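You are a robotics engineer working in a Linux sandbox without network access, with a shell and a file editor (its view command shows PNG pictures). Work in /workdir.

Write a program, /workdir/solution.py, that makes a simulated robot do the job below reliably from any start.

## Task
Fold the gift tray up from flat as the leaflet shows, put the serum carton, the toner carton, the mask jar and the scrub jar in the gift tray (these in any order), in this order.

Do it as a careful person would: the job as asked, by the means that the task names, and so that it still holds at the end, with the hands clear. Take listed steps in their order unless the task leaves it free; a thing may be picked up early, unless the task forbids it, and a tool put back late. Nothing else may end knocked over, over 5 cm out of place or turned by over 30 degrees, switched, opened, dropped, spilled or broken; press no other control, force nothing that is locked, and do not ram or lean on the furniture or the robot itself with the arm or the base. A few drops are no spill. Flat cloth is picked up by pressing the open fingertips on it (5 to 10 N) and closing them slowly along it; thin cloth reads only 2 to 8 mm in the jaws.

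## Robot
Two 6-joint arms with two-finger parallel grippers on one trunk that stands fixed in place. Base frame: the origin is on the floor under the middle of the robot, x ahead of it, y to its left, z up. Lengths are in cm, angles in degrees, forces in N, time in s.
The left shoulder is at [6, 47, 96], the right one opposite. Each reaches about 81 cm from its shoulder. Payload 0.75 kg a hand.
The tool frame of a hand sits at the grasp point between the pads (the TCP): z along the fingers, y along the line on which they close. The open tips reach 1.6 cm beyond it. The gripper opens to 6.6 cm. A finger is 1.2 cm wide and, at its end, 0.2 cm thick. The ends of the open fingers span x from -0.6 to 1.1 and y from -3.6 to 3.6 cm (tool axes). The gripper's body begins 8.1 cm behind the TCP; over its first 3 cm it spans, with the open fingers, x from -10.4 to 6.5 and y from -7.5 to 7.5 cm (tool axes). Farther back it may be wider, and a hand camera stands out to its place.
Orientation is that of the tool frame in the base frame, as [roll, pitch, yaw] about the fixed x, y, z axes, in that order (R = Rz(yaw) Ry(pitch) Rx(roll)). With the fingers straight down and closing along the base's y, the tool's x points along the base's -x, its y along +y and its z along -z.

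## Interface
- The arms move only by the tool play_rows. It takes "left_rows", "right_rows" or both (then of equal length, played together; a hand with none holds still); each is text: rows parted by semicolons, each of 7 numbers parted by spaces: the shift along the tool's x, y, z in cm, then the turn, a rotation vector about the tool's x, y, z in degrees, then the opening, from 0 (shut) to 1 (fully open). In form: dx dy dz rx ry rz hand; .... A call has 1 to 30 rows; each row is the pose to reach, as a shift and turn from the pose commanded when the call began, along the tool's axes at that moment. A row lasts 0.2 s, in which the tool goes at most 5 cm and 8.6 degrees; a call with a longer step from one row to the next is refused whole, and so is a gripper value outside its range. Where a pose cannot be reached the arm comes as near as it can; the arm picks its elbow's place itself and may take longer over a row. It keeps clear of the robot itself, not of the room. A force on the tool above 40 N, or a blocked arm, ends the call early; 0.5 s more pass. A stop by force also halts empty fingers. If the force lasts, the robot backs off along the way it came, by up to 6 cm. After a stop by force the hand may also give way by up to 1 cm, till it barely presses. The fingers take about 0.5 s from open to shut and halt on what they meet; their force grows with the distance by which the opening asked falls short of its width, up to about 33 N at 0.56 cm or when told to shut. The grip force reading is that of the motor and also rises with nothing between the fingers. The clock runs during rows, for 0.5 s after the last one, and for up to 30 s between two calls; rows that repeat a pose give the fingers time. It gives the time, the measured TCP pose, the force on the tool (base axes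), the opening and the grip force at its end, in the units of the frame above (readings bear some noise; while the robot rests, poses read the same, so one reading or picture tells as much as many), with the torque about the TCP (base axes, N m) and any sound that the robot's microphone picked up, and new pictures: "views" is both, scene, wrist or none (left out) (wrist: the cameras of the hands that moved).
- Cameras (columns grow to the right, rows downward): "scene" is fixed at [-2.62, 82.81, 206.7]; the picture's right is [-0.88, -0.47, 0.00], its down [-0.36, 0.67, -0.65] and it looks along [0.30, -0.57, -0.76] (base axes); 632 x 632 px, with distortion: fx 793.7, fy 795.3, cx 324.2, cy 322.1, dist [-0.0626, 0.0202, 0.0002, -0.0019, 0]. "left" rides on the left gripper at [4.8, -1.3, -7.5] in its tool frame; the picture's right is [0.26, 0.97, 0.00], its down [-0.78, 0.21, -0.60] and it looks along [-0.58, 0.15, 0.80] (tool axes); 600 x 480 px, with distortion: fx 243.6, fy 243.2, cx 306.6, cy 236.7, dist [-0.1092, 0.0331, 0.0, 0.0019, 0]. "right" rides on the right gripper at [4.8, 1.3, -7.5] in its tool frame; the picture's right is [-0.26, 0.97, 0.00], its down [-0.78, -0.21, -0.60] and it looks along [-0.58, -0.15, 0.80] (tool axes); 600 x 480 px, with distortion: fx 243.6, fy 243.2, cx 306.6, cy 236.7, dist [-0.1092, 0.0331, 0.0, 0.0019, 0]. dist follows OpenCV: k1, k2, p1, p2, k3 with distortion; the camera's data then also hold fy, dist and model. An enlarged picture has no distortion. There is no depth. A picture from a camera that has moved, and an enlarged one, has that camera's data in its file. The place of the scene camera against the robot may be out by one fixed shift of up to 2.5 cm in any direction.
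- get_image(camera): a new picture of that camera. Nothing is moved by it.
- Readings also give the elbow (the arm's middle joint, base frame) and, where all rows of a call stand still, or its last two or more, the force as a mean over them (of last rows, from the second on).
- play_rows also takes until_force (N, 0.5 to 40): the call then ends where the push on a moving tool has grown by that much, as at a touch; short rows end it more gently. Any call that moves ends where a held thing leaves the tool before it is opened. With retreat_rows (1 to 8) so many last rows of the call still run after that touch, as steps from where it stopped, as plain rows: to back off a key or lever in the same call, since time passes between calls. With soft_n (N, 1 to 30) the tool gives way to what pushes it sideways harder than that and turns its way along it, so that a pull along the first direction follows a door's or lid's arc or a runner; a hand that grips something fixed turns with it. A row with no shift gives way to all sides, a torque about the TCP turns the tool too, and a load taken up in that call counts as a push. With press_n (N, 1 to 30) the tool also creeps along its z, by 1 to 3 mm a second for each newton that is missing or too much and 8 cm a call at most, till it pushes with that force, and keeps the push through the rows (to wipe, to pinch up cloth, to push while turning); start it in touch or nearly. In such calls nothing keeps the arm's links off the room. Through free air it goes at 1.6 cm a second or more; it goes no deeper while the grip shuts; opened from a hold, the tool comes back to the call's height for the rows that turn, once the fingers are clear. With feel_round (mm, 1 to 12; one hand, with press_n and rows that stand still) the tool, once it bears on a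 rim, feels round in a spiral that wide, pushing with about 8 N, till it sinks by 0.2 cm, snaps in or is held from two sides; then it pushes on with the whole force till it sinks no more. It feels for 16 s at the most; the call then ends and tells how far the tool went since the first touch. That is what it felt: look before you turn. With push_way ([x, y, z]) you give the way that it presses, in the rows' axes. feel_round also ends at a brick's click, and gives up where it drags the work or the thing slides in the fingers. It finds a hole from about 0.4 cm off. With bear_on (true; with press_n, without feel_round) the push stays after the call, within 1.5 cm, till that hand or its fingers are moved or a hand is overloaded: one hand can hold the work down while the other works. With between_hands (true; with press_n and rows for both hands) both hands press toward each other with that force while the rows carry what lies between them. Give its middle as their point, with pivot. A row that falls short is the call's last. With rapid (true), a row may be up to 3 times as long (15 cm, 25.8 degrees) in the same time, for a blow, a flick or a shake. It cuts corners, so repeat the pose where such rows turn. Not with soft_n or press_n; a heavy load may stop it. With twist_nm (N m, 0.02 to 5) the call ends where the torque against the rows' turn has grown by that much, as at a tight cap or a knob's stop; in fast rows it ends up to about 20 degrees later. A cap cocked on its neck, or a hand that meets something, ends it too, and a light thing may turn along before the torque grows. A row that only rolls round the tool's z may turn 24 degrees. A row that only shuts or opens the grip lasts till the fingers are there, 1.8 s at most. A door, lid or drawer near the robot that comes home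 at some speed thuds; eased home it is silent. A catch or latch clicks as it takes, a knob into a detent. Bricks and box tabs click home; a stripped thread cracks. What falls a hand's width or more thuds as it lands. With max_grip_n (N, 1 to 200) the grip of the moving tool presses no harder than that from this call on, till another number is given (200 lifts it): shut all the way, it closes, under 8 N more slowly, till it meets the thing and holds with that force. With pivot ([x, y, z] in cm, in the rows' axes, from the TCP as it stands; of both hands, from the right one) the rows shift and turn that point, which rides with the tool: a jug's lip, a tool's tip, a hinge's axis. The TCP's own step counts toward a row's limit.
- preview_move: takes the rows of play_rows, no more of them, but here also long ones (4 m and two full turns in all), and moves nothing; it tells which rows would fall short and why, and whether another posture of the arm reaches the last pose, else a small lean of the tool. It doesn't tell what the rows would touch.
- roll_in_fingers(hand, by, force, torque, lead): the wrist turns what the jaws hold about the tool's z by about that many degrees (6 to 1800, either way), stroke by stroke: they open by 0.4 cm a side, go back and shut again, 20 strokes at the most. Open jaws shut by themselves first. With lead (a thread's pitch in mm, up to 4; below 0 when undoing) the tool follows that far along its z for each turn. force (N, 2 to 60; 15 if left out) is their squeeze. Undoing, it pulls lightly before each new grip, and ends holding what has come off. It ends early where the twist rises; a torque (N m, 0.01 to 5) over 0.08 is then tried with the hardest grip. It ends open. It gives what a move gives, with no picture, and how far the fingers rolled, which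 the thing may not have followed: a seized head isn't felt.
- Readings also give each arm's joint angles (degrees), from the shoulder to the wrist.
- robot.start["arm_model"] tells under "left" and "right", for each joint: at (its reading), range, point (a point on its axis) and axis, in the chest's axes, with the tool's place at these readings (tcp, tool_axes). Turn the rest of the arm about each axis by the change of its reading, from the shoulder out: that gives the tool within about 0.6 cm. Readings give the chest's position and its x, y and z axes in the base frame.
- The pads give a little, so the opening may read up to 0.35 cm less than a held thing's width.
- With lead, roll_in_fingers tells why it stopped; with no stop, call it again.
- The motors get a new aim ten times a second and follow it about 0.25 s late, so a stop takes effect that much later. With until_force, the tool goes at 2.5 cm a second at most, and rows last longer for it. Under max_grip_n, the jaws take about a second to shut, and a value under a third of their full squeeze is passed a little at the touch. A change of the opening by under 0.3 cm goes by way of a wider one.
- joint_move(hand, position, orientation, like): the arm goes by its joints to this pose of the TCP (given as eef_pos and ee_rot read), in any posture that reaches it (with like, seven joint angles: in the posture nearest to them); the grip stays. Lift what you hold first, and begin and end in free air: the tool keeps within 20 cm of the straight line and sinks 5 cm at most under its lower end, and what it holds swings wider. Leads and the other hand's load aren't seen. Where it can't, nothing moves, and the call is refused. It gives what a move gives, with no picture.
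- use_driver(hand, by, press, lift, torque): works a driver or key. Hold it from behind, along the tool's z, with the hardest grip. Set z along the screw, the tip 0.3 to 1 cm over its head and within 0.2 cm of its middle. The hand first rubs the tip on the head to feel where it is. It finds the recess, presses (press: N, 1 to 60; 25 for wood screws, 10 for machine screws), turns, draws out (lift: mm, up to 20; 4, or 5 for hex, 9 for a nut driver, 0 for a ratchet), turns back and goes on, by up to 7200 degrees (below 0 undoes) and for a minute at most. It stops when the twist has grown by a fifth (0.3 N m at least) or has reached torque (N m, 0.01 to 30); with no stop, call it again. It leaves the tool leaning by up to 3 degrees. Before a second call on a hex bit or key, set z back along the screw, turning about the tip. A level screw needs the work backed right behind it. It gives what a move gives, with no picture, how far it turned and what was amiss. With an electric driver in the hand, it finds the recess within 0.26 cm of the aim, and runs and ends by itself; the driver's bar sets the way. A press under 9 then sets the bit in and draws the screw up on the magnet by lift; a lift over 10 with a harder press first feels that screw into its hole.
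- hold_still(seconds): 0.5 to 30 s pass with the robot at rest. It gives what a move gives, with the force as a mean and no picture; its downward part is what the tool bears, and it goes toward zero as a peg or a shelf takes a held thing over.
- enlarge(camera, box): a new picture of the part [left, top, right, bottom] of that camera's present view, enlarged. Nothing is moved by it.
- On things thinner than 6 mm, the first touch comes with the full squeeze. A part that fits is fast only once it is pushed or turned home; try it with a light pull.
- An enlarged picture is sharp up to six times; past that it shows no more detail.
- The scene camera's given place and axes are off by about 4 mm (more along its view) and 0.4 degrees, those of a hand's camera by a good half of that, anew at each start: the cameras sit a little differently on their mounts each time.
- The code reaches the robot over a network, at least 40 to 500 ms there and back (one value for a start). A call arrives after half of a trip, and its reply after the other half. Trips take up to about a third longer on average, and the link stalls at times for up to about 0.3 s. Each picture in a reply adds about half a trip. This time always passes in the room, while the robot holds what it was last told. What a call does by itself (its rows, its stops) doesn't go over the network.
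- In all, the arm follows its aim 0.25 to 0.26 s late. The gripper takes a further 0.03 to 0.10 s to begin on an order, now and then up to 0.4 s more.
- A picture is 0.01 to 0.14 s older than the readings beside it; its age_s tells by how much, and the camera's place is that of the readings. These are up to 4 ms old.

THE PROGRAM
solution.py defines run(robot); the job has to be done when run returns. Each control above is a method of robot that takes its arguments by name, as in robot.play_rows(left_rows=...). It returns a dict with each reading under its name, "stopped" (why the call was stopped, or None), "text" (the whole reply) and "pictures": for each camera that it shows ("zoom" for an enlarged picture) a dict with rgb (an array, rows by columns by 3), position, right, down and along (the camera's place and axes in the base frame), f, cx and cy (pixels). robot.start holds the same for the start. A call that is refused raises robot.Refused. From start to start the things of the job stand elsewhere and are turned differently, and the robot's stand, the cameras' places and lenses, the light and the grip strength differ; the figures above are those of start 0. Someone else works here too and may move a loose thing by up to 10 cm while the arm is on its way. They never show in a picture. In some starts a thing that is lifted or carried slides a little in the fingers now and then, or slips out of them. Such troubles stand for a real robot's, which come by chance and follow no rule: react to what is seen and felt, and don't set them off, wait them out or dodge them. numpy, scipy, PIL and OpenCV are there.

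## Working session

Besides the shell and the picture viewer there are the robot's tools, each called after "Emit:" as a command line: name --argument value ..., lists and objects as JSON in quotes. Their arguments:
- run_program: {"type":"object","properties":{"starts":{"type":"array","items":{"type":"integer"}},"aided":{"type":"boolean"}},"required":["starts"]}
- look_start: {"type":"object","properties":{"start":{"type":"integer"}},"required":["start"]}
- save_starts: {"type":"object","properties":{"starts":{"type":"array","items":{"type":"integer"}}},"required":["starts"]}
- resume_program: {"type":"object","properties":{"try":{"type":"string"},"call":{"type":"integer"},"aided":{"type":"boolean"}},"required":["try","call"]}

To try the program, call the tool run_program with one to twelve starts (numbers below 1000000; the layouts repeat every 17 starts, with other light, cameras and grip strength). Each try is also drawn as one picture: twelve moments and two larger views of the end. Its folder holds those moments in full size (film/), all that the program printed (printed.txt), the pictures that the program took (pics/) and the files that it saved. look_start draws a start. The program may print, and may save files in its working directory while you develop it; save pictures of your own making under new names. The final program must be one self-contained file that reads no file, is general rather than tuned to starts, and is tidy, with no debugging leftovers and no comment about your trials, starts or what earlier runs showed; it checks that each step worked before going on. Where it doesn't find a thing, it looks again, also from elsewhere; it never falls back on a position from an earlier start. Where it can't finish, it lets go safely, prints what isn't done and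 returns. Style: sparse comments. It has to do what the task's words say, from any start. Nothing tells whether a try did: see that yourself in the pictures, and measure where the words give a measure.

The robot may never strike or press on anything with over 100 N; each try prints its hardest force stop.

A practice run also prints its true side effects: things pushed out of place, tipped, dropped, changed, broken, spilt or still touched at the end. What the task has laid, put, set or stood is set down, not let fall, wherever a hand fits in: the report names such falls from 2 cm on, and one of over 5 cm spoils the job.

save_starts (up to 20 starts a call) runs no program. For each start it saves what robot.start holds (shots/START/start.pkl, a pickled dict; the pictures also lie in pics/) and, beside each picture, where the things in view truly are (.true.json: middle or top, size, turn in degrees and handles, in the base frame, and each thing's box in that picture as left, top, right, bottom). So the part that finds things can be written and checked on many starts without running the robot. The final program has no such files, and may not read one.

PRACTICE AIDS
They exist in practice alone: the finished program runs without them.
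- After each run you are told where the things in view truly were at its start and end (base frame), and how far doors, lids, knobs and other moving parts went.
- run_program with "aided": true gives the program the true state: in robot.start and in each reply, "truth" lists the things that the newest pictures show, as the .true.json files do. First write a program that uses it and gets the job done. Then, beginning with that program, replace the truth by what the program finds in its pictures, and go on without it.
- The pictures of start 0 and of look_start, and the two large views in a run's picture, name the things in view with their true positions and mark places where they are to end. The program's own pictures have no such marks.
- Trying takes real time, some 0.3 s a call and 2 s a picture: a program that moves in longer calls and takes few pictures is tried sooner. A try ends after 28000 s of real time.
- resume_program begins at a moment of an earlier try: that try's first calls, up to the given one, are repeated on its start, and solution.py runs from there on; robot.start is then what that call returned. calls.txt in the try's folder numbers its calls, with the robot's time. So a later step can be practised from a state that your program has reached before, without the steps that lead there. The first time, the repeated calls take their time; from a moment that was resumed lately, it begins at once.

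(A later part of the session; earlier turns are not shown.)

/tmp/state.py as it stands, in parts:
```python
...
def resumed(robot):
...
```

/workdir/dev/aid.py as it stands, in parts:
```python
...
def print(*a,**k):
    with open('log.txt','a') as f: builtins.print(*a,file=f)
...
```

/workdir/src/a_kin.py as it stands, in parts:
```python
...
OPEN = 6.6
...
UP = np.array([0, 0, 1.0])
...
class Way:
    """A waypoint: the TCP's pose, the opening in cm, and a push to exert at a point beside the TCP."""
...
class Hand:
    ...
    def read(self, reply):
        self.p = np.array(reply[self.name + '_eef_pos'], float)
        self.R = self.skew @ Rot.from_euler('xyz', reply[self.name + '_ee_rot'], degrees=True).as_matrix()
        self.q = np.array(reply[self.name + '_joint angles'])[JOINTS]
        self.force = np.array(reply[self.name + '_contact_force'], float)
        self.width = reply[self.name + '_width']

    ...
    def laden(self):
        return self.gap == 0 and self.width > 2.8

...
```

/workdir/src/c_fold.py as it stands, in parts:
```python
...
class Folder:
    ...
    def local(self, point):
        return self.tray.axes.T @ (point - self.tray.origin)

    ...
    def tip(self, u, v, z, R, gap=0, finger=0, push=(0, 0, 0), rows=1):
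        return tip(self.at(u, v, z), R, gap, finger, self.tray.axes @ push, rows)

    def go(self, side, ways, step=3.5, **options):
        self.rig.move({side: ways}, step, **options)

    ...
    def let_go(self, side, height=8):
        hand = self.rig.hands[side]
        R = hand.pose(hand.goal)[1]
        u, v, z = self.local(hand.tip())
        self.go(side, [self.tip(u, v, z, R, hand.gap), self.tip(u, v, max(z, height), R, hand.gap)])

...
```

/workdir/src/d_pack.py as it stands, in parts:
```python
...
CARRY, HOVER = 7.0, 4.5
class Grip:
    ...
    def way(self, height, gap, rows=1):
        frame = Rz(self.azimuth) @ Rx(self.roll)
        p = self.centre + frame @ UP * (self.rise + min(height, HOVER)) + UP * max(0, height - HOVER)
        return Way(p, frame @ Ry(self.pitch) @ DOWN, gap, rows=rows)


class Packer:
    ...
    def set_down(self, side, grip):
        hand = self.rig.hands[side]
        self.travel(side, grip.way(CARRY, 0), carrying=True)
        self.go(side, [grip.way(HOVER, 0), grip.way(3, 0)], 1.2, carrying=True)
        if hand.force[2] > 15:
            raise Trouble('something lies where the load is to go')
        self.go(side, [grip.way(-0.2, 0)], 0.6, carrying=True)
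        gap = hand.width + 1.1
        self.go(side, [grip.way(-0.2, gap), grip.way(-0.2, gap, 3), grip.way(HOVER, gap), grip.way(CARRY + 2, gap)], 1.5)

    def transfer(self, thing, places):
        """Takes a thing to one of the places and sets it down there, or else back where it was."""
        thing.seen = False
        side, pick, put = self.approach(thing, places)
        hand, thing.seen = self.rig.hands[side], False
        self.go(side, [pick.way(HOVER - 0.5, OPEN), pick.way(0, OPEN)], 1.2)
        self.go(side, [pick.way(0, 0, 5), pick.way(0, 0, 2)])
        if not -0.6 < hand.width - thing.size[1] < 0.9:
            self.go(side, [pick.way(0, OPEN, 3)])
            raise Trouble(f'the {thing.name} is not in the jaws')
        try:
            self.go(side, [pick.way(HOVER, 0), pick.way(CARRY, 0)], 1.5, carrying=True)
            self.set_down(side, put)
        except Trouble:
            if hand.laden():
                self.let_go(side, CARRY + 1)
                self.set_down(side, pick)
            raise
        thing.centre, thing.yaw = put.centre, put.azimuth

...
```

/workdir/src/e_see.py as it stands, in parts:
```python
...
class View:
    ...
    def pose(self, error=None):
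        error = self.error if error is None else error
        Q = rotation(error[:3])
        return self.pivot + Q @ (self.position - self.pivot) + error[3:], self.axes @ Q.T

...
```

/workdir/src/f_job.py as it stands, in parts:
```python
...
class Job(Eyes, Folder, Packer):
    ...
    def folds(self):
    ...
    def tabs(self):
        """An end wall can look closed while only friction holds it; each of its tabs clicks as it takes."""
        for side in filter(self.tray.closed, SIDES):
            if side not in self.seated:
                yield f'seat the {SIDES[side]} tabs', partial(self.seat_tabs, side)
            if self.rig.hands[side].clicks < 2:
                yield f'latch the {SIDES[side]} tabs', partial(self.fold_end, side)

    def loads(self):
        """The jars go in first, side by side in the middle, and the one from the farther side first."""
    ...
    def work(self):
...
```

View /workdir/runs/095_start159/film.png

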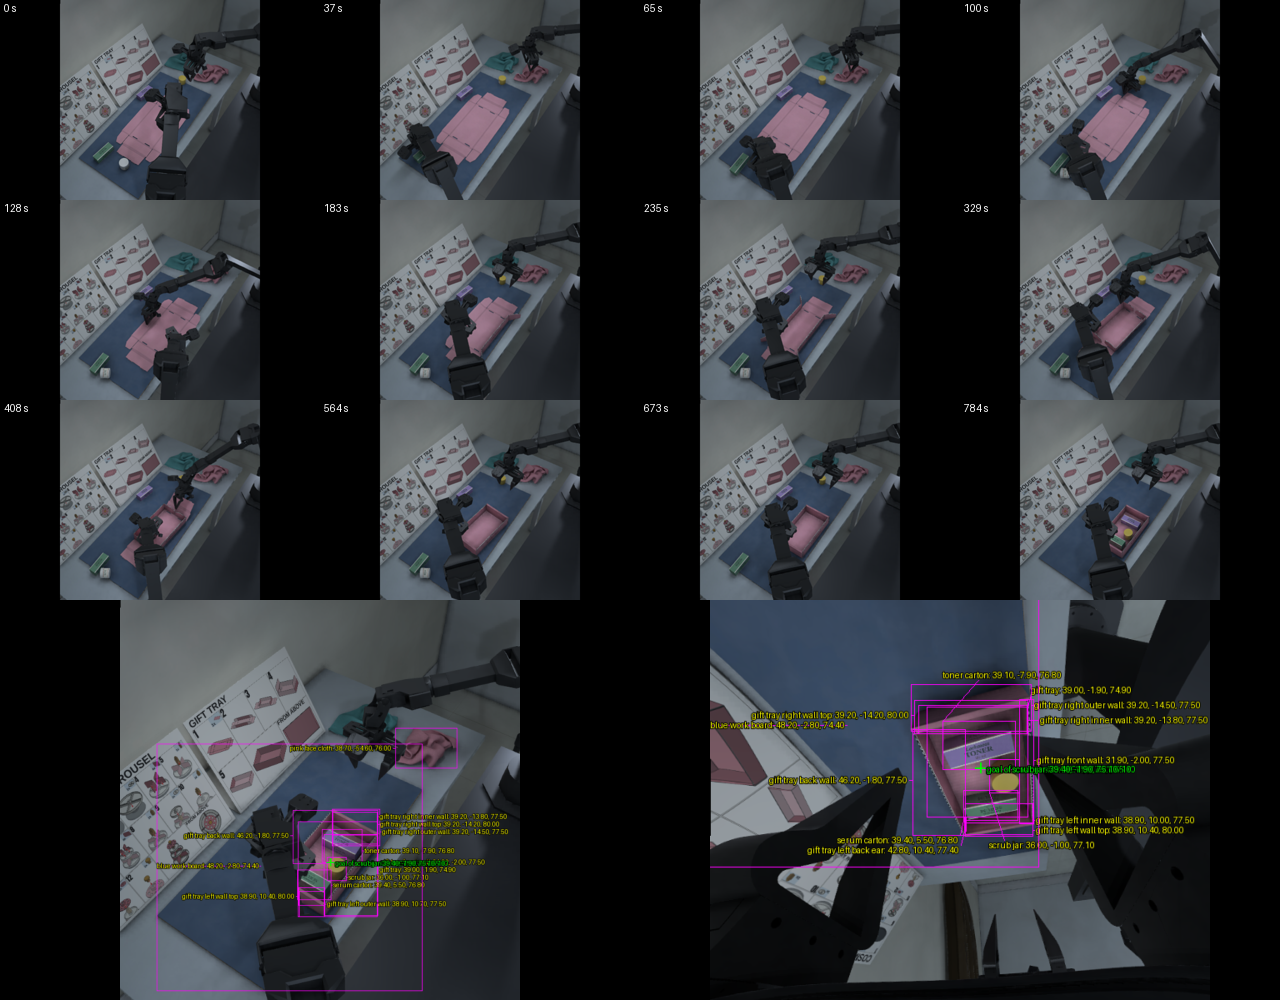

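```bash
cd /workdir; sed -n 9,43p runs/095_start159/log.txt | cut -c1-200; grep -n -B3 -A3 "click" runs/095_start160/log.txt | cut -c1-220; grep -A6 "STEP seat" runs/095_start160/log.txt | cut -c1-230
```

```text
STEP clear the serum carton away 1
[22] approach l [14.1 27.2  9.8][ 7.6 28.3  9.8] w6.60 e[-0.1  0.1  0.1] o0.0 F[-7.  3.  0.] q5=74  T46.1,-2.9,2
[23] approach l [14.1 27.   5.1][ 7.6 28.   5.1] w6.60 e[-0.  -0.1 -0.1] o0.0 F[-0.  0.  2.] q5=68  T46.1,-2.9,2
SPOT v3 serum carton n=1 [55.5 24.5 76.4] 84 s=0.64 ([55.9, 25.2, 76.5], -95.0)
[25] transfer l [14.1 26.5  0.7][ 7.5 27.3  0.7] w6.60 e[-0.1  0.1 -0. ] o0.0 F[ 1. -0.  2.] q5=63  T46.1,-2.9,2
[26] transfer l [12.4 26.6  0.3][ 9.  27.1  0.4] w3.41 e[-0.2  0.1 -0.3] o0.0 F[2. 0. 4.] q5=63  T46.1,-2.9,2
[27] transfer l [12.4 26.5  7.4][ 9.1 27.   7.4] w3.41 e[-0.2 -0.  -0.3] o0.0 F[ 2.  0. -5.] q5=72  T46.1,-2.9,2
[28] set_down l [10.4 32.4  7.5][ 7.  32.3  7.5] w3.41 e[ 0.3  0.3 -0.2] o0.0 F[ 8. -3. -3.] q5=64  T46.1,-2.9,2
[29] set_down l [10.2 32.5  3.6][ 6.8 32.4  3.6] w3.41 e[ 0.   0.4 -0.1] o0.0 F[2. 0. 0.] q5=59  T46.1,-2.9,2
[30] set_down l [10.2 32.5  0.4][ 6.8 32.4  0.4] w3.41 e[ 0.   0.4 -0.1] o0.0 F[0. 0. 2.] q5=55  T46.1,-2.9,2
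[31] set_down l [10.9 32.4  9.7][ 6.2 32.3  9.7] w4.64 e[ 0.1  0.3 -0. ] o0.0 F[ 1. -0. -4.] q5=67  T46.1,-2.9,2
LOOK v4 t=52 [46.  -3.  74.6  2.1] w=0.027  |  T46.1,-2.9,2
SPOT v5 serum carton n=3 [53.1 30.2 76.3] 92 s=0.44 ([53.2, 30.6, 76.5], -86.0)
STEP clear the mask jar away 1
[37] approach l [-1.7 24.  10. ][-1.4 30.6 10. ] w6.56 e[-0.1  0.   0.1] o0.0 F[ 5. -4. -2.] q5=59  T46.1,-2.9,2
[38] approach l [-1.5 24.1  5.5][-1.3 30.7  5.5] w6.56 e[0.1 0.1 0. ] o0.0 F[-0.  1.  1.] q5=52  T46.1,-2.9,2
SPOT v6 mask jar n=1 [43.7 23.9 76.6] 0 s=0.97 ([43.8, 24.1, 76.8], -99.0)
[40] transfer l [-1.8 23.7  1.1][-1.6 30.2  1.1] w6.56 e[-0.  -0.1  0.2] o0.0 F[ 1. -1.  2.] q5=46  T46.1,-2.9,2
[41] transfer l [-1.7 24.8  1. ][-1.6 29.   1. ] w4.28 e[-0.  -0.1  0.1] o0.0 F[-1.  1.  5.] q5=46  T46.1,-2.9,2
[42] transfer l [-2.  24.9  7.8][-1.8 29.1  7.8] w4.28 e[-0.2 -0.1 -0.1] o0.0 F[ 0.  0. -3.] q5=56  T46.1,-2.9,2
[43] set_down l [-0.8 31.6  7.8][-0.9 35.9  7.8] w4.28 e[-0.   0.1 -0.1] o0.0 F[ 6. -2. -3.] q5=53  T46.1,-2.9,2
[44] set_down l [-0.9 31.5  3.9][-0.9 35.8  3.9] w4.29 e[-0.   0.  -0.1] o0.0 F[-0. -1.  1.] q5=47  T46.1,-2.9,2
   >> stopped in row 6 (left hand): the force on the tool passed its limit at 43 N (the readings are from after the stop); the commanded pose is now the measured one
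[45] set_down l [-0.4 32.   3.8][-0.5 35.   3.8] w2.96 e[-0.  0.  0.] o0.0 F[-1. -1.  4.] q5=46  T46.1,-2.9,2
[46] let_go l [-0.6 33.6  7.8] w0.03 e[-0.2  0.1 -0.2] o0.0 F[-0.  0. -4.] q5=52  T46.1,-2.9,2
[47] set_down l [-2.1 27.   7.7] w0.03 e[-0.5 -0.  -0.3] o0.0 F[-4.  3.  1.] q5=55  T46.1,-2.9,2
[48] set_down l [-2.  26.9  3.7] w0.03 e[-0.4 -0.1 -0.3] o0.0 F[ 1. -1.  2.] q5=50  T46.1,-2.9,2
[49] set_down l [-2.  27.   0.5] w0.03 e[-0.3 -0.  -0.2] o0.0 F[ 1. -0.  2.] q5=46  T46.1,-2.9,2
[50] set_down l [-2.1 26.6  9.6][-2.  27.6  9.6] w1.03 e[-0.4  0.  -0.3] o0.0 F[ 1. -0. -3.] q5=59  T46.1,-2.9,2
!! stopped in row 6 (left hand): the force on the tool passed its limit at 43 N (the readings are from after the stop); the commanded pose is now the measured one
[51] back_off r [ -9.4 -37.1  20.3][-13.9 -32.2  20.3] w6.62 e[-0.  0. -0.] o0.0 F[-0.  1.  0.] q5=73  T46.1,-2.9,2
[52] back_off l [-2.1 26.  11. ][-2.  28.3 11. ] w2.30 e[-0.4  0.1 -0.4] o0.0 F[ 2. -0. -2.] q5=61  T46.1,-2.9,2
LOOK v7 t=90 [46.  -3.  74.6  2.1] w=0.027  |  T46.1,-2.9,2
SPOT v8 mask jar n=3 [43.6 22.7 76.6] 0 s=0.27 ([47.9, 32.4, 77.0], -56.0)
SPOT v mask jar n=7 [47.9 32.6 76.4] 0 s=0.83 ([47.9, 32.4, 77.0], -56.0)
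146-[178] roll_over r [ -0.4 -12.4   1.2][-0.4 -9.7  1.1] w2.66 e[-0.4  0.2 -0.2] o0.1 F[-3. -6.  7.] q5=52 bw=89 fw=87 lbe=86 lfe=88 rbe=90 rfe=90 riw=58 row=90 rwt=99 T38.7,-3.5,1
147-[179] roll_over r [ -0.5 -12.5   1.1][ -0.5 -10.4   1.1] w2.03 e[-0.5  0.4  0.1] o0.1 F[0. 3. 2.] q5=51 bw=88 fw=87 lbe=86 lfe=88 rbe=90 rfe=90 riw=83 row=90 rwt=82 T38.7,-3.4,1
148-[180] roll_over r [ -0.5 -12.5   1.1][ -0.5 -11.6   1.2] w0.91 e[-0.5  0.4  0. ] o0.1 F[1. 5. 1.] q5=43 bw=88 fw=87 lbe=86 lfe=88 rbe=90 rfe=90 riw=107 row=90 rwt=73 T38.7,-3.4,1
149:   >> heard: click, click
150-[181] roll_over r [ -0.2 -12.6   1.5][ -0.2 -11.5   1.5] w1.10 e[-0.2  0.2 -0.2] o0.1 F[ 5.  7. -4.] q5=49 bw=88 fw=87 lbe=86 lfe=88 rbe=90 rfe=90 riw=99 row=90 rwt=81 T38.7,-3.5,1
151-[182] roll_over r [ -0.1 -12.4   1.6][ -0.1 -11.6   1.6] w0.87 e[-0.1  0.2 -0.1] o0.1 F[ 3.  5. -1.] q5=49 bw=88 fw=87 lbe=86 lfe=88 rbe=90 rfe=90 riw=99 row=90 rwt=82 T38.7,-3.5,1
152-[183] roll_over r [ -0.1 -12.4   0.2][ -0.1 -11.5   0.2] w0.90 e[-0.1  0.3 -0.3] o0.1 F[ 4.  5. 14.] q5=47 bw=88 fw=87 lbe=86 lfe=88 rbe=90 rfe=90 riw=96 row=90 rwt=85 T38.7,-3.5,1
--
194-[230] roll_over l [ 0.3 10.1  1.1][ 0.2 12.9  1.2] w2.78 e[ 0.2  0.2 -0.1] o-0.2 F[2. 4. 6.] q5=62 bw=91 fw=92 lbe=90 lfe=90 liw=57 low=90 lwt=99 rbe=90 rfe=90 riw=94 row=90 rwt=85 T38.4,-3.5,1
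195-[231] roll_over l [ 0.2 11.   1.3][ 0.2 12.9  1.3] w1.87 e[0.2 0.1 0.3] o-0.2 F[ 2.  1. -2.] q5=61 bw=91 fw=92 lbe=90 lfe=90 liw=89 low=90 lwt=78 rbe=90 rfe=90 riw=94 row=90 rwt=85 T38.4,-3.5,1
196-[232] roll_over l [ 0.2 11.9  1.4][ 0.2 12.8  1.3] w0.90 e[0.1 0.  0.2] o-0.2 F[ 3. -6. -1.] q5=50 bw=91 fw=92 lbe=90 lfe=90 liw=110 low=90 lwt=70 rbe=90 rfe=90 riw=94 row=90 rwt=85 T38.4,-3.5,1
197:   >> heard: click, click
198-[233] roll_over l [-0.1 11.9  1.3][-0.1 12.9  1.3] w1.03 e[-0.1  0.1 -0.4] o-0.2 F[ 4. -7.  0.] q5=59 bw=91 fw=92 lbe=90 lfe=90 liw=99 low=90 lwt=80 rbe=90 rfe=90 riw=94 row=90 rwt=85 T38.4,-3.5,1
199-[234] roll_over l [-0.1 12.   1.3][-0.1 12.9  1.3] w0.87 e[-0.1  0.2 -0.4] o-0.2 F[ 4. -6.  0.] q5=59 bw=91 fw=92 lbe=90 lfe=90 liw=100 low=90 lwt=81 rbe=90 rfe=90 riw=94 row=90 rwt=85 T38.4,-3.5,1
200-[235] roll_over l [-0.1 12.   0.4][-0.1 12.9  0.4] w0.88 e[-0.1  0.2 -0.1] o-0.2 F[-0.  0. 18.] q5=57 bw=91 fw=92 lbe=90 lfe=90 liw=96 low=90 lwt=84 rbe=90 rfe=90 riw=94 row=90 rwt=85 T38.4,-3.5,1
STEP seat the right tabs 1
[190] seat_tabs r [ -0.1 -11.6   6.6] w0.00 e[-0.1  0.1  0.1] o0.1 F[1. 1. 1.] q5=60 bw=88 fw=87 lbe=86 lfe=88 rbe=90 rfe=90 riw=94 row=89 rwt=85 T38.7,-3.5,1
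[191] seat_tabs r [ -0.2 -11.7   5.2] w0.00 e[-0.2  0.   0. ] o0.1 F[-2. -2. 23.] q5=58 bw=88 fw=87 lbe=86 lfe=88 rbe=90 rfe=90 riw=94 row=90 rwt=85 T38.7,-3.5,1
[192] seat_tabs r [ -0.1 -11.8   8.9] w0.00 e[-0.1 -0.1 -0.1] o0.1 F[-1. -1. -4.] q5=63 bw=88 fw=87 lbe=86 lfe=88 rbe=90 rfe=90 riw=94 row=89 rwt=85 T38.7,-3.5,1
LOOK v14 t=354 [38.7 -3.9 74.8  0.7] w=0.013 fw=89 bw=90 rfe=88 rbe=88 lfe=88 lbe=85 row=90 rwt=88 riw=92 | bw=88 fw=87 lbe=86 lfe=88 rbe=90 rfe=90 riw=94 row=89 rwt=85 T38.7,-3.5,1
STEP close the left end 1
[197] start_flap l [-4.3 10.5  7.8][-4.3 14.4  7.8] w3.93 e[-0.   0.1  0. ] o-0.2 F[-4.  7.  0.] q5=63 bw=88 fw=87 lbe=86 lfe=88 rbe=90 rfe=90 riw=94 row=89 rwt=85 T38.7,-3.5,1
--
STEP seat the left tabs 1
[245] seat_tabs l [-0.3 12.   6.3] w0.01 e[-0.3  0.3 -0.2] o-0.2 F[-3.  3.  1.] q5=71 bw=90 fw=92 lbe=90 lfe=90 liw=95 low=90 lwt=84 rbe=90 rfe=90 riw=94 row=90 rwt=85 T38.4,-3.5,1
[246] seat_tabs l [-0.1 11.6  5.3] w0.01 e[-0.1 -0.   0.1] o-0.2 F[-0.  3. 20.] q5=69 bw=90 fw=91 lbe=90 lfe=90 liw=85 low=90 lwt=94 rbe=90 rfe=90 riw=94 row=90 rwt=85 T38.4,-3.5,1
[247] seat_tabs l [-0.1 11.7  9. ] w0.01 e[-0.1  0.  -0. ] o-0.2 F[ 0.  1. -3.] q5=75 bw=90 fw=91 lbe=90 lfe=90 liw=85 low=90 lwt=94 rbe=90 rfe=90 riw=94 row=90 rwt=85 T38.4,-3.4,1
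LOOK v18 t=459 [38.5 -3.8 74.8  1.4] w=0.019 fw=93 bw=92 rfe=88 rbe=88 lfe=90 lbe=85 row=89 rwt=88 riw=92 low=89 lwt=88 liw=92 | bw=90 fw=91 lbe=90 lfe=90 liw=85 low=90 lwt=94 rbe=90 rfe=90 riw=94 row=90 rwt=85 T38.4,-3.4,1
STEP put the mask jar in the tray 1
[253] approach l [11.  32.9  9.6][11.2 39.5  9.6] w6.58 e[0.1 0.  0.1] o-0.2 F[1. 0. 2.] q5=48 bw=90 fw=91 lbe=90 lfe=90 liw=85 low=90 lwt=94 rbe=90 rfe=90 riw=94 row=90 rwt=85 T38.4,-3.4,1
```

```bash
cd /workdir; sed -n 38,50p runs/095_start159/calls.txt | cut -c1-420; cat mkres; ls dev; ls runs/095_start159/film runs/095_start159/pics | head -50
```

```text
38 61.0 s play_rows
39 61.1 s get_image
40 63.0 s play_rows
41 65.2 s play_rows
42 67.0 s play_rows
43 68.3 s play_rows
44 69.9 s play_rows
45 72.0 s play_rows
46 73.3 s play_rows
47 74.5 s play_rows
48 76.2 s play_rows
49 78.0 s play_rows
50 81.1 s play_rows
#!/usr/bin/env python3
# mkres CODEFILE RUN:CALL ... : builds solution.py that resumes with the state logged before that call
import sys,re,glob,pickle,subprocess
import numpy as np
S={}
for a in sys.argv[2:]:
    r,c=a.split(':'); c=int(c)
    t=float(open(f'/workdir/runs/{r}/calls.txt').read().split('\n')[c-1].split()[1])
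    off={'l':0,'r':0}; v=None
    for l in open(f'/workdir/runs/{r}/log.txt'):
        m=re.match(r'\[(\d+)\] \w+ ([lr]) .* o(-?[\d.]+) F',l)
        if m and int(m[1])>c: break
        if m: off[m[2]]=float(m[3])
        m=re.match(r'LOOK v(\d+) t=(\d+)',l)
        if m and int(m[2])<=t+1:
            v=int(m[1]); d=pickle.load(open(f'/workdir/runs/{r}/v{v:03d}.pkl','rb'))
            if len(d['views'])==3: full=d
    S[t]=dict(tray=d['tray'].round(2).tolist(),off={1:off['l'],-1:off['r']},errors={k:np.round(w[0][3],3).tolist() for k,w in zip((0,1,-1),full['views'])},
              colours={k:(np.round(w[0][1][0],3).tolist(),float(w[0][1][1])) for k,w in zip((0,1,-1),full['views'])})
open('/tmp/state.py','w').write(f'''
STATES={S!r}
def resumed(robot):
    job=Job(robot); s=STATES[min(STATES,key=lambda t:abs(t-robot.start['time']))]
    job.tray=Tray.of(np.array(s['tray'])); job.errors={{k:np.array(e) for k,e in s['errors'].items()}}
    job.colours={{k:(np.array(c[0]),c[1]) for k,c in s['colours'].items()}}
    for side,h in job.rig.hands.items():
        h.offset[2]=s['off'][side]; h.skew=rotation(job.errors[side][:3]); h.read(robot.start)
    for t in robot.start.get('truth') or []: job.rig.truth[t['name']]=t
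    log('RESUMED',job.tray.vector()[:4],job.rig.ang())
    return job
''')
subprocess.run(['/workdir/mk3','dev/dbg.py','/tmp/state.py',sys.argv[1]])
aid.py
arm.py
bad.py
com.py
dbg.py
e1.py
e10.py
e11.py
e12.py
e13.py
e14.py
e15.py
e16.py
e17.py
e18.py
e19.py
e2.py
e20.py
e21.py
e22.py
e23.py
e24.py
e25.py
e26.py
e27.py
e28.py
e29.py
e3.py
e30.py
e31.py
e32.py
e33.py
e34.py
e35.py
e36.py
e37.py
e4.py
e5.py
e6.py
e7.py
e8.py
e9.py
ears.py
fake.py
fold.py
k1.py
k2.py
k3.py
kin.py
lib0.py
off.py
pt.py
r1.py
r2.py
r3.py
r4.py
res16.py
res7.py
rig.py
sol_093.py
src_092
surv.py
runs/095_start159/film:
00_0s.png
01_37s.png
02_65s.png
03_100s.png
04_128s.png
05_183s.png
06_235s.png
07_329s.png
08_408s.png
09_564s.png
10_673s.png
11_784s.png

runs/095_start159/pics:
000_left.json
000_left.png
000_right.json
000_right.png
000_scene.json
000_scene.png
006_zoom.json
006_zoom.png
007_left.json
007_left.png
008_right.json
008_right.png
011_zoom.json
011_zoom.png
012_left.json
012_left.png
013_right.json
013_right.png
015_zoom.json
015_zoom.png
016_left.json
016_left.png
017_right.json
017_right.png
020_zoom.json
020_zoom.png
021_left.json
021_left.png
022_zoom.json
022_zoom.png
023_right.json
023_right.png
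029_left.json
029_left.png
041_zoom.json
```

```bash
cd /workdir; cat > dev/r5.py <<'E'
def run(robot):
    job=resumed(robot); h=job.rig.hands[1]; h.gap=0
    def show(r):
        r=robot.get_image(camera='left')
        builtins.print(r.get('time'),[ {k:v for k,v in t.items() if k in('centre','yaw','size','tilt')} for t in r.get('truth') if t['name']=='mask jar'], job.local(h.tip()), h.width,h.force)
    show(0)
    p,R=h.pose(h.goal)
    for k in range(1,7):
        try: job.go(1,[Way(p-UP*0.55*k,R,0)],carrying=True)
        except Trouble as t: builtins.print(t); show(0); break
        show(0)
E
./mkres dev/r5.py 095_start159:44
```

```text
(no output)
```

Emit:
resume_program --try "095_start159" --call 44 --aided true

```text
start 159: the program ran to its end; ended at 76 s after 13 calls; force stops 0; side effects: gift mask is still touched; picture: runs/096_start159/film.png
truly, at the start (base frame, cm): gift tray middle [46.1, -2.9, 74.9], turned -88.0 degrees; serum carton middle [55.9, 25.2, 76.5], turned -95.0 degrees; gift tray inside top [46.5, -2.9, 75.1], turned -88.0 degrees; toner carton middle [63.0, -16.7, 76.5], turned -97.0 degrees; mask jar middle [43.8, 24.1, 76.8], turned -99.0 degrees; scrub jar middle [50.7, -37.8, 76.8], turned 113.0 degrees; gift tray right front ear middle [37.0, -18.6, 74.9], turned to 0.0 degrees (shut 90.0, open 0.0); gift tray right wall top middle [46.7, -20.9, 74.9], turned to 0.0 degrees (shut 90.0, open 0.0); gift tray right outer wall middle [46.6, -18.0, 74.9], turned to 0.0 degrees (shut 90.0, open 0.0); gift tray right inner wall middle [46.8, -23.7, 74.9], turned to 0.0 degrees (shut 90.0, open 0.0); gift tray left front ear middle [36.0, 12.2, 74.9], turned to 0.0 degrees (shut 90.0, open 0.0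); gift tray front wall middle [36.4, -3.2, 74.9], turned to 0.0 degrees (shut 90.0, open 0.0); gift tray right back ear middle [56.2, -18.0, 74.9], turned to 0.0 degrees (shut 90.0, open 0.0); gift tray left outer wall middle [45.6, 12.3, 74.9], turned to 0.0 degrees (shut 90.0, open 0.0); blue work board middle [48.1, -2.8, 74.4], turned -88.0 degrees; gift tray left wall top middle [45.5, 15.1, 74.9], turned to 0.0 degrees (shut 90.0, open 0.0)
truly, at the end (base frame, cm): gift tray middle [46.1, -2.9, 74.9], turned -88.0 degrees; serum carton middle [53.2, 30.6, 76.5], turned -86.0 degrees; gift tray inside top [46.5, -2.9, 75.1], turned -88.0 degrees; toner carton middle [63.0, -16.7, 76.5], turned -97.0 degrees; mask jar middle [45.5, 30.6, 76.8], turned -96.0 degrees; scrub jar middle [50.7, -37.8, 76.8], turned 113.0 degrees; gift tray left inner wall middle [45.4, 18.0, 74.9], turned to 0.0 degrees (shut 90.0, open 0.0); gift tray left wall top middle [45.5, 15.1, 74.9], turned to 0.0 degrees (shut 90.0, open 0.0); gift tray left outer wall middle [45.6, 12.3, 74.9], turned to -0.0 degrees (shut 90.0, open 0.0); gift tray left front ear middle [36.0, 12.2, 74.9], turned to 0.0 degrees (shut 90.0, open 0.0); gift tray left back ear middle [55.2, 12.9, 74.9], turned to 0.0 degrees (shut 90.0, open 0.0); pink face cloth middle [38.7, -54.6, 76.0]; gift tray right inner wall middle [46.8, -23.7, 74.9], turned to 0.0 degrees (shut 90.0, open 0.0); gift tray right front ear middle [37.0, -18.6, 74.9], turned to 0.0 degrees (shut 90.0, open 0.0); gift tray right wall top middle [46.7, -20.9, 74.9], turned to 0.0 degrees (shut 90.0, open 0.0); gift tray right outer wall middle [46.6, -18.0, 74.9], turned to -0.0 degrees (shut 90.0, open 0.0)
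truly, parts that move: gift tray right front ear turns from 90 (shut) to 0 (open) degrees: 0 at the start, 0 to 0 on the way, 0 at the end; gift tray right wall top turns from 90 (shut) to 0 (open) degrees: 0 at the start, 0 to 0 on the way, 0 at the end; gift tray right outer wall turns from 90 (shut) to 0 (open) degrees: 0 at the start, 0 to 0 on the way, -0 at the end; gift tray right inner wall turns from 90 (shut) to 0 (open) degrees: 0 at the start, 0 to 0 on the way, 0 at the end; gift tray left front ear turns from 90 (shut) to 0 (open) degrees: 0 at the start, 0 to 0 on the way, 0 at the end; gift tray front wall turns from 90 (shut) to 0 (open) degrees: 0 at the start, 0 to 0 on the way, -0 at the end; gift tray right back ear turns from 90 (shut) to 0 (open) degrees: 0 at the start, 0 to 0 on the way, -0 at the end; gift tray left outer wall turns from 90 (shut) to 0 (open) degrees: 0 at the start, 0 to 0 on the way, -0 at the end
None [{'centre': [44.6, 30.8, 78.7], 'size': [4.5, 4.5, 4.0], 'yaw': -96.0, 'tilt': 6}] [-0.9 33.6  3.9] 4.28 [ 0.4 -1.3  2. ]
None [{'centre': [44.7, 30.8, 77.3], 'size': [4.5, 4.5, 4.0], 'yaw': -95.0, 'tilt': 19}] [-1.  33.7  3.7] 3.99 [-4.2  1.1 18. ]
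None [{'centre': [44.6, 30.7, 76.8], 'size': [4.5, 4.5, 4.0], 'yaw': -96.0, 'tilt': 0}] [-1.6 33.5  2.9] 4.0 [-7.1  1.  18. ]
None [{'centre': [44.6, 30.7, 76.8], 'size': [4.5, 4.5, 4.0], 'yaw': -96.0, 'tilt': 0}] [-1.5 33.5  2.9] 4.0 [-9.6  2.8 25.6]
None [{'centre': [44.7, 30.7, 76.8], 'size': [4.5, 4.5, 4.0], 'yaw': -96.0, 'tilt': 0}] [-1.4 33.5  2.9] 4.0 [-13.1   4.3  34.5]
None [{'centre': [45.1, 30.6, 76.8], 'size': [4.5, 4.5, 4.0], 'yaw': -96.0, 'tilt': 0}] [-1.2 33.4  2.1] 3.91 [-11.    3.9  29.4]
None [{'centre': [45.5, 30.6, 76.8], 'size': [4.5, 4.5, 4.0], 'yaw': -96.0, 'tilt': 0}] [-1.2 33.4  1. ] 3.66 [-7.7  0.4 20.9]
```

```bash
cd /workdir; python3 - <<'E'
import glob,re,numpy as np
F=[]
for f in sorted(glob.glob('runs/0[89]*/log.txt')):
    L=[l for l in open(f) if ' set_down ' in l]
    for l in L:
        m=re.search(r'([-\d.]+) ?\] w([\d.]+) .*F\[\s*(\S+)\s+(\S+)\s+(\S+)\]',l)
        if m and float(m[1])<4.6 and float(m[2])>3: F.append((float(m[1]),float(m[5]),f))
lo=[f for z,f,_ in F if z<2]; hi=[f for z,f,_ in F if z>=2]
print(len(lo),np.percentile(lo,[0,10,50,90,99,100]),len(hi),np.percentile(hi,[0,10,50,90,99,100]))
print([x for x in F if x[1]>9])
E
cat dev/r4.py
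```

```text
174 [ 0.    2.    4.    8.   12.27 21.  ] 179 [ 0.    1.    1.    2.   13.22 31.  ]
[(1.0, 12.0, 'runs/081_start130/log.txt'), (2.2, 14.0, 'runs/081_start132/log.txt'), (0.9, 12.0, 'runs/081_start132/log.txt'), (0.9, 12.0, 'runs/085_start149/log.txt'), (1.0, 10.0, 'runs/086_start137/log.txt'), (1.3, 13.0, 'runs/089_start145/log.txt'), (2.6, 13.0, 'runs/090_start146/log.txt'), (2.1, 31.0, 'runs/091_start146/log.txt'), (1.4, 21.0, 'runs/095_start163/log.txt')]
DROPS=[('jar',(0.5,-13.3,0)),('carton',(0,12,0))]
def run(robot):
    robot.start.setdefault('pictures',{}); robot.start['pictures']['scene']=robot.get_image(camera='scene')['pictures']['scene']
    job=resumed(robot); job.seated={1,-1}
    for h in job.rig.hands.values(): h.clicks=2
    plain=job.set_down
    def set_down(side,grip):
        kind='jar' if job.rig.hands[side].width>3.85 else 'carton'
        if DROPS and DROPS[0][0]==kind:
            u,v,a=DROPS.pop(0)[1]
            g=Grip(job.at(u,v*side*-1 if kind=='jar' else v*side,job.local(grip.centre)[2]),grip.azimuth+a,grip.pitch,grip.roll)
            job.travel(side,g.way(CARRY,0),carrying=True); log('HELD',g.pitch,g.roll,[(n,{k:x for k,x in t.items() if k not in('name','box','size')}) for n,t in job.rig.truth.items() if kind in n]); job.go(side,[g.way(CARRY,OPEN,3)]); job.go(side,[g.way(CARRY+5,OPEN)]); job.go(side,[g.way(CARRY+5,0,3)]); log('FELL',[(n,t['centre'],t['tilt']) for n,t in job.rig.truth.items() if kind in n])
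            raise Trouble('TEST DROP '+kind)
        plain(side,grip)
    job.set_down=set_down; job.find_blank=lambda:None
    try: job.work()
    except (Trouble,GiveUp) as t: print(t)
    print([name for name,_ in (*job.folds(), *job.tabs(), *job.loads())])
```

```bash
cd /workdir; python3 - <<'E'
p='src/d_pack.py'; s=open(p).read()
old=s[s.index("        self.go(side, [grip.way(-0.2, 0)], 0.6"):s.index("    def transfer(")]
new='''        for height in 2.2, 1.4, 0.6, -0.2:
            # A load that has slid in the fingers comes to bear early.
            self.go(side, [grip.way(height, 0)], 0.5, carrying=True)
            if hand.force[2] > 10:
                break
        gap = hand.width + 1.1
        self.go(side, [grip.way(height, gap), grip.way(height, gap, 3), grip.way(HOVER, gap), grip.way(CARRY + 2, gap)], 1.5)

'''
s=s.replace(old,new)
old="""        if not -0.6 < hand.width - thing.size[1] < 0.9:
"""
new="""        if not -0.6 < hand.width - thing.size[1] < (1.8 if thing.round else 0.9):
"""
assert old in s; s=s.replace(old,new)
old="""                self.let_go(side, CARRY + 1)
                self.set_down(side, pick)
"""
new="""                self.let_go(side, CARRY + 1)
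            if hand.laden():
                self.set_down(side, pick)
"""
assert old in s; s=s.replace(old,new)
s=s.replace("        gap = hand.width + 1.1\n","        gap = min(OPEN, hand.width + 1.1)\n")
open(p,'w').write(s)
E
cat > dev/r6.py <<'E'
def run(robot):
    robot.start.setdefault('pictures',{}); robot.start['pictures']['scene']=robot.get_image(camera='scene')['pictures']['scene']
    job=resumed(robot); job.seated={1,-1}
    for h in job.rig.hands.values(): h.clicks=2
    job.find_blank=lambda:None
    try: job.work()
    except (Trouble,GiveUp) as t: print(t)
    print([name for name,_ in (*job.folds(), *job.tabs(), *job.loads())])
    print([(n,t['tilt']) for n,t in job.rig.truth.items() if 'jar' in n])
E
sed -n 257,262p runs/095_start159/log.txt | cut -c1-100;  ./mkres dev/r6.py 095_start159:315
```

```text
STEP seat the left tabs 1
[314] seat_tabs l [-0.3 11.8  6.3] w0.00 e[-0.3  0.1 -0.2] o0.2 F[-2.  2.  2.] q5=70 bw=90 fw=91 lbe
[315] seat_tabs l [-0.2 11.6  5.2] w0.00 e[-0.2 -0.   0. ] o0.2 F[-1.  2. 21.] q5=68 bw=90 fw=91 lbe
[316] seat_tabs l [-0.1 11.8  9. ] w0.00 e[-0.1  0.1  0. ] o0.2 F[ 0.  0. -3.] q5=73 bw=90 fw=91 lbe
LOOK v26 t=575 [40.6 -2.2 74.6 -5.2] w=0.012 fw=94 bw=92 rfe=90 rbe=86 lfe=90 lbe=86 row=89 rwt=88 r
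STEP put the mask jar in the tray 1
```

Emit:
resume_program --try "095_start159" --call 317 --aided true

```text
start 159: the program ran to its end; ended at 860 s after 163 calls; force stops 4, the hardest at 52 N; side effects: none; picture: runs/097_start159/film.png
truly, at the start (base frame, cm): gift tray middle [46.1, -2.9, 74.9], turned -88.0 degrees; serum carton middle [55.9, 25.2, 76.5], turned -95.0 degrees; gift tray inside top [46.5, -2.9, 75.1], turned -88.0 degrees; toner carton middle [63.0, -16.7, 76.5], turned -97.0 degrees; mask jar middle [43.8, 24.1, 76.8], turned -99.0 degrees; scrub jar middle [50.7, -37.8, 76.8], turned 113.0 degrees; gift tray right front ear middle [37.0, -18.6, 74.9], turned to 0.0 degrees (shut 90.0, open 0.0); gift tray right wall top middle [46.7, -20.9, 74.9], turned to 0.0 degrees (shut 90.0, open 0.0); gift tray right outer wall middle [46.6, -18.0, 74.9], turned to 0.0 degrees (shut 90.0, open 0.0); gift tray right inner wall middle [46.8, -23.7, 74.9], turned to 0.0 degrees (shut 90.0, open 0.0); gift tray left front ear middle [36.0, 12.2, 74.9], turned to 0.0 degrees (shut 90.0, open 0.0); gift tray front wall middle [36.4, -3.2, 74.9], turned to 0.0 degrees (shut 90.0, open 0.0); gift tray right back ear middle [56.2, -18.0, 74.9], turned to 0.0 degrees (shut 90.0, open 0.0); gift tray left outer wall middle [45.6, 12.3, 74.9], turned to 0.0 degrees (shut 90.0, open 0.0); blue work board middle [48.1, -2.8, 74.4], turned -88.0 degrees; gift tray left wall top middle [45.5, 15.1, 74.9], turned to 0.0 degrees (shut 90.0, open 0.0)
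truly, at the end (base frame, cm): gift tray middle [39.0, -1.4, 74.9], turned -89.0 degrees; serum carton middle [39.6, 6.1, 76.8], turned 1.0 degrees; gift tray inside top [39.4, -1.4, 75.1], turned -89.0 degrees; toner carton middle [38.8, -7.4, 76.8], turned -176.0 degrees; mask jar middle [36.5, -0.4, 77.1], turned -93.0 degrees; scrub jar middle [41.6, -0.5, 77.1], turned 113.0 degrees; gift tray right wall top middle [39.2, -13.7, 80.0], turned to 93.0 degrees (shut 90.0, open 0.0); gift tray left wall top middle [38.9, 10.9, 80.0], turned to 93.5 degrees (shut 90.0, open 0.0); gift tray right outer wall middle [39.2, -14.0, 77.5], turned to 89.5 degrees (shut 90.0, open 0.0); gift tray left outer wall middle [38.9, 11.2, 77.5], turned to 89.5 degrees (shut 90.0, open 0.0); gift tray right inner wall middle [39.2, -13.3, 77.5], turned to 86.1 degrees (shut 90.0, open 0.0); gift tray left inner wall middle [38.9, 10.5, 77.5], turned to 85.7 degrees (shut 90.0, open 0.0); gift tray right back ear middle [43.3, -13.6, 77.6], turned to 89.6 degrees (shut 90.0, open 0.0); gift tray left back ear middle [43.0, 10.9, 77.6], turned to 89.6 degrees (shut 90.0, open 0.0); gift tray front wall middle [31.9, -1.5, 77.5], turned to 91.5 degrees (shut 90.0, open 0.0); gift tray back wall middle [46.3, -1.3, 77.5], turned to 86.8 degrees (shut 90.0, open 0.0)
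truly, parts that move: gift tray right front ear turns from 90 (shut) to 0 (open) degrees: 0 at the start, -75.7 to 169.5 on the way, 89.6 at the end; gift tray right wall top turns from 90 (shut) to 0 (open) degrees: 0 at the start, -0.1 to 99.5 on the way, 93 at the end; gift tray right outer wall turns from 90 (shut) to 0 (open) degrees: 0 at the start, 0 to 90.5 on the way, 89.5 at the end; gift tray right inner wall turns from 90 (shut) to 0 (open) degrees: 0 at the start, -0.1 to 109.3 on the way, 86.1 at the end; gift tray left front ear turns from 90 (shut) to 0 (open) degrees: 0 at the start, -75.7 to 172 on the way, 89.6 at the end; gift tray front wall turns from 90 (shut) to 0 (open) degrees: 0 at the start, -4.2 to 160 on the way, 91.5 at the end; gift tray right back ear turns from 90 (shut) to 0 (open) degrees: 0 at the start, -78.9 to 163.6 on the way, 89.6 at the end; gift tray left outer wall turns from 90 (shut) to 0 (open) degrees: 0 at the start, -0.2 to 90.5 on the way, 89.5 at the end
stopped in row 1 (left hand): the held thing left the tool; the commanded pose is now the measured one
retried: {}
[]
[('mask jar', 0), ('scrub jar', 0)]
```

```bash
cd /workdir; cp dev/sol_093.py solution.py; grep -E "^(STEP|SPOT|!!|RES|LOOK|   >>)" runs/097_start159/log.txt | cut -c1-250
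```

```text
RESUMED [40.5 -2.2 74.6 -5.3] lbe=77 lfe=92 low=8 rbe=90 rfe=90 riw=86 row=90 rwt=93 T40.8,-2.1,-6
LOOK v1 t=581 [40.7 -2.2 74.6 -5.3] w=0.028 fw=94 bw=92 rfe=90 rbe=86 lfe=95 lbe=78 row=89 rwt=88 riw=92 low=8 | bw=90 fw=92 lbe=77 lfe=92 low=8 rbe=90 rfe=90 riw=86 row=90 rwt=93 T40.8,-2.1,-6
SPOT v2 board n=7 [48.4 -2.1 74.2] 2 s=0.40 
SPOT v serum carton n=7 [53.  30.8 76.2] 95 s=0.77 ([53.3, 30.6, 76.5], -86.0)
SPOT v toner carton n=7 [ 62.8 -16.5  76.4] 84 s=0.75 ([63.1, -16.7, 76.5], -97.0)
SPOT v mask jar n=7 [44.4 24.6 76.6] 0 s=0.81 ([44.5, 24.7, 76.8], -105.0)
SPOT v scrub jar n=7 [ 51.1 -37.4  76.3] 0 s=0.96 ([50.8, -37.8, 76.8], 113.0)
STEP clear the mask jar away 1
SPOT v3 mask jar n=1 [44.3 24.6 76.6] 0 s=0.86 ([44.5, 24.7, 76.8], -105.0)
   >> stopped in row 1 (left hand): the held thing left the tool; the commanded pose is now the measured one
!! stopped in row 1 (left hand): the held thing left the tool; the commanded pose is now the measured one
LOOK v4 t=621 [40.7 -2.2 74.6 -5.3] w=0.026 fw=94 bw=92 rfe=90 rbe=86 lfe=95 lbe=78 row=89 rwt=88 riw=92 low=9 | bw=90 fw=92 lbe=78 lfe=92 low=9 rbe=90 rfe=90 riw=86 row=90 rwt=93 T40.8,-2.1,-6
SPOT v5 mask jar n=3 [45.4 28.9 76.6] 0 s=0.39 ([44.2, 30.3, 76.8], -95.0)
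SPOT v mask jar n=7 [44.1 30.  76.6] 0 s=0.99 ([44.2, 30.3, 76.8], -95.0)
STEP slide the tray to its place for the ends 1
LOOK v6 t=644 [38.9 -1.7 74.6  0.7] w=0.026 fw=94 bw=92 rfe=90 rbe=87 lfe=95 lbe=78 row=89 rwt=88 riw=92 low=10 | bw=90 fw=91 lbe=78 lfe=92 low=9 rbe=90 rfe=90 riw=86 row=90 rwt=93 T39.0,-1.5,0
STEP close the left end 1
LOOK v7 t=684 [38.9 -1.7 74.6  0.8] w=0.012 fw=94 bw=88 rfe=90 rbe=87 lfe=95 lbe=78 row=90 rwt=88 riw=92 low=48 lwt=49 liw=6 | bw=87 fw=92 lbe=84 lfe=91 low=49 lwt=52 rbe=90 rfe=90 riw=86 row=90 rwt=93 T39.0,-1.5,1
   >> stopped in row 11 (left hand): the held thing left the tool; the commanded pose is now the measured one
   >> heard: click, click
LOOK v8 t=721 [39.  -1.6 74.6  1. ] w=0.013 fw=94 bw=89 rfe=90 rbe=87 lfe=95 lbe=83 row=89 rwt=88 riw=92 low=91 lwt=88 liw=92 | bw=87 fw=92 lbe=90 lfe=90 liw=93 low=89 lwt=86 rbe=90 rfe=90 riw=86 row=90 rwt=93 T39.1,-1.5,1
STEP seat the left tabs 1
LOOK v9 t=730 [39.  -1.6 74.6  1.1] w=0.013 fw=94 bw=89 rfe=90 rbe=87 lfe=95 lbe=85 row=89 rwt=88 riw=92 low=91 lwt=88 liw=92 | bw=87 fw=92 lbe=90 lfe=90 liw=86 low=90 lwt=94 rbe=90 rfe=90 riw=86 row=90 rwt=93 T39.0,-1.4,1
STEP put the mask jar in the tray 1
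SPOT v10 mask jar n=1 [44.  30.1 76.6] 0 s=1.00 ([44.3, 30.3, 76.8], -95.0)
LOOK v11 t=763 [39.  -1.6 74.6  1.1] w=0.013 fw=94 bw=88 rfe=90 rbe=86 lfe=95 lbe=85 row=89 rwt=88 riw=92 low=91 lwt=88 liw=92 | bw=87 fw=92 lbe=90 lfe=90 liw=86 low=90 lwt=94 rbe=90 rfe=90 riw=86 row=90 rwt=93 T39.0,-1.4,1
SPOT v mask jar n=3 [36.5 -1.3 76.9] 0 s=1.00 ([36.5, -1.3, 77.1], -94.0)
STEP put the scrub jar in the tray 1
SPOT v12 scrub jar n=1 [ 50.8 -38.4  76.2] 0 s=1.00 ([50.9, -37.8, 76.8], 113.0)
LOOK v13 t=795 [39.  -1.6 74.6  1.1] w=0.014 fw=94 bw=88 rfe=90 rbe=85 lfe=95 lbe=85 row=89 rwt=88 riw=92 low=91 lwt=88 liw=92 | bw=87 fw=92 lbe=90 lfe=90 liw=86 low=90 lwt=94 rbe=90 rfe=90 riw=86 row=90 rwt=93 T39.0,-1.4,1
SPOT v scrub jar n=3 [41.7 -0.9 76.9] 0 s=0.88 ([41.6, -0.5, 77.1], 113.0)
STEP put the serum carton in the tray 1
SPOT v14 serum carton n=1 [53.3 30.7 76.3] 96 s=0.76 ([53.4, 30.6, 76.5], -86.0)
LOOK v15 t=828 [39.  -1.5 74.6  1. ] w=0.016 fw=95 bw=88 rfe=90 rbe=85 lfe=95 lbe=85 row=89 rwt=88 riw=92 low=92 lwt=88 liw=92 | bw=87 fw=92 lbe=90 lfe=90 liw=86 low=90 lwt=94 rbe=90 rfe=90 riw=86 row=90 rwt=93 T39.0,-1.4,1
SPOT v serum carton n=3 [39.4  5.6 76.7] 3 s=0.68 ([39.6, 6.1, 76.8], 1.0)
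STEP put the toner carton in the tray 1
SPOT v16 toner carton n=1 [ 63.4 -17.2  76.4] 83 s=0.82 ([63.2, -16.7, 76.5], -97.0)
LOOK v17 t=859 [39.  -1.6 74.6  1.2] w=0.019 fw=94 bw=89 rfe=90 rbe=86 lfe=95 lbe=84 row=89 rwt=88 riw=92 low=91 lwt=88 liw=92 | bw=87 fw=92 lbe=90 lfe=90 liw=86 low=90 lwt=94 rbe=90 rfe=90 riw=86 row=90 rwt=93 T39.0,-1.4,1
SPOT v toner carton n=3 [38.6 -7.6 76.7] 7 s=0.82 ([38.8, -7.4, 76.8], -176.0)
!! []
!! [('mask jar', 0), ('scrub jar', 0)]
```

```bash
cd /workdir; ./mk3 dev/dbg.py
```

```text
(no output)
```

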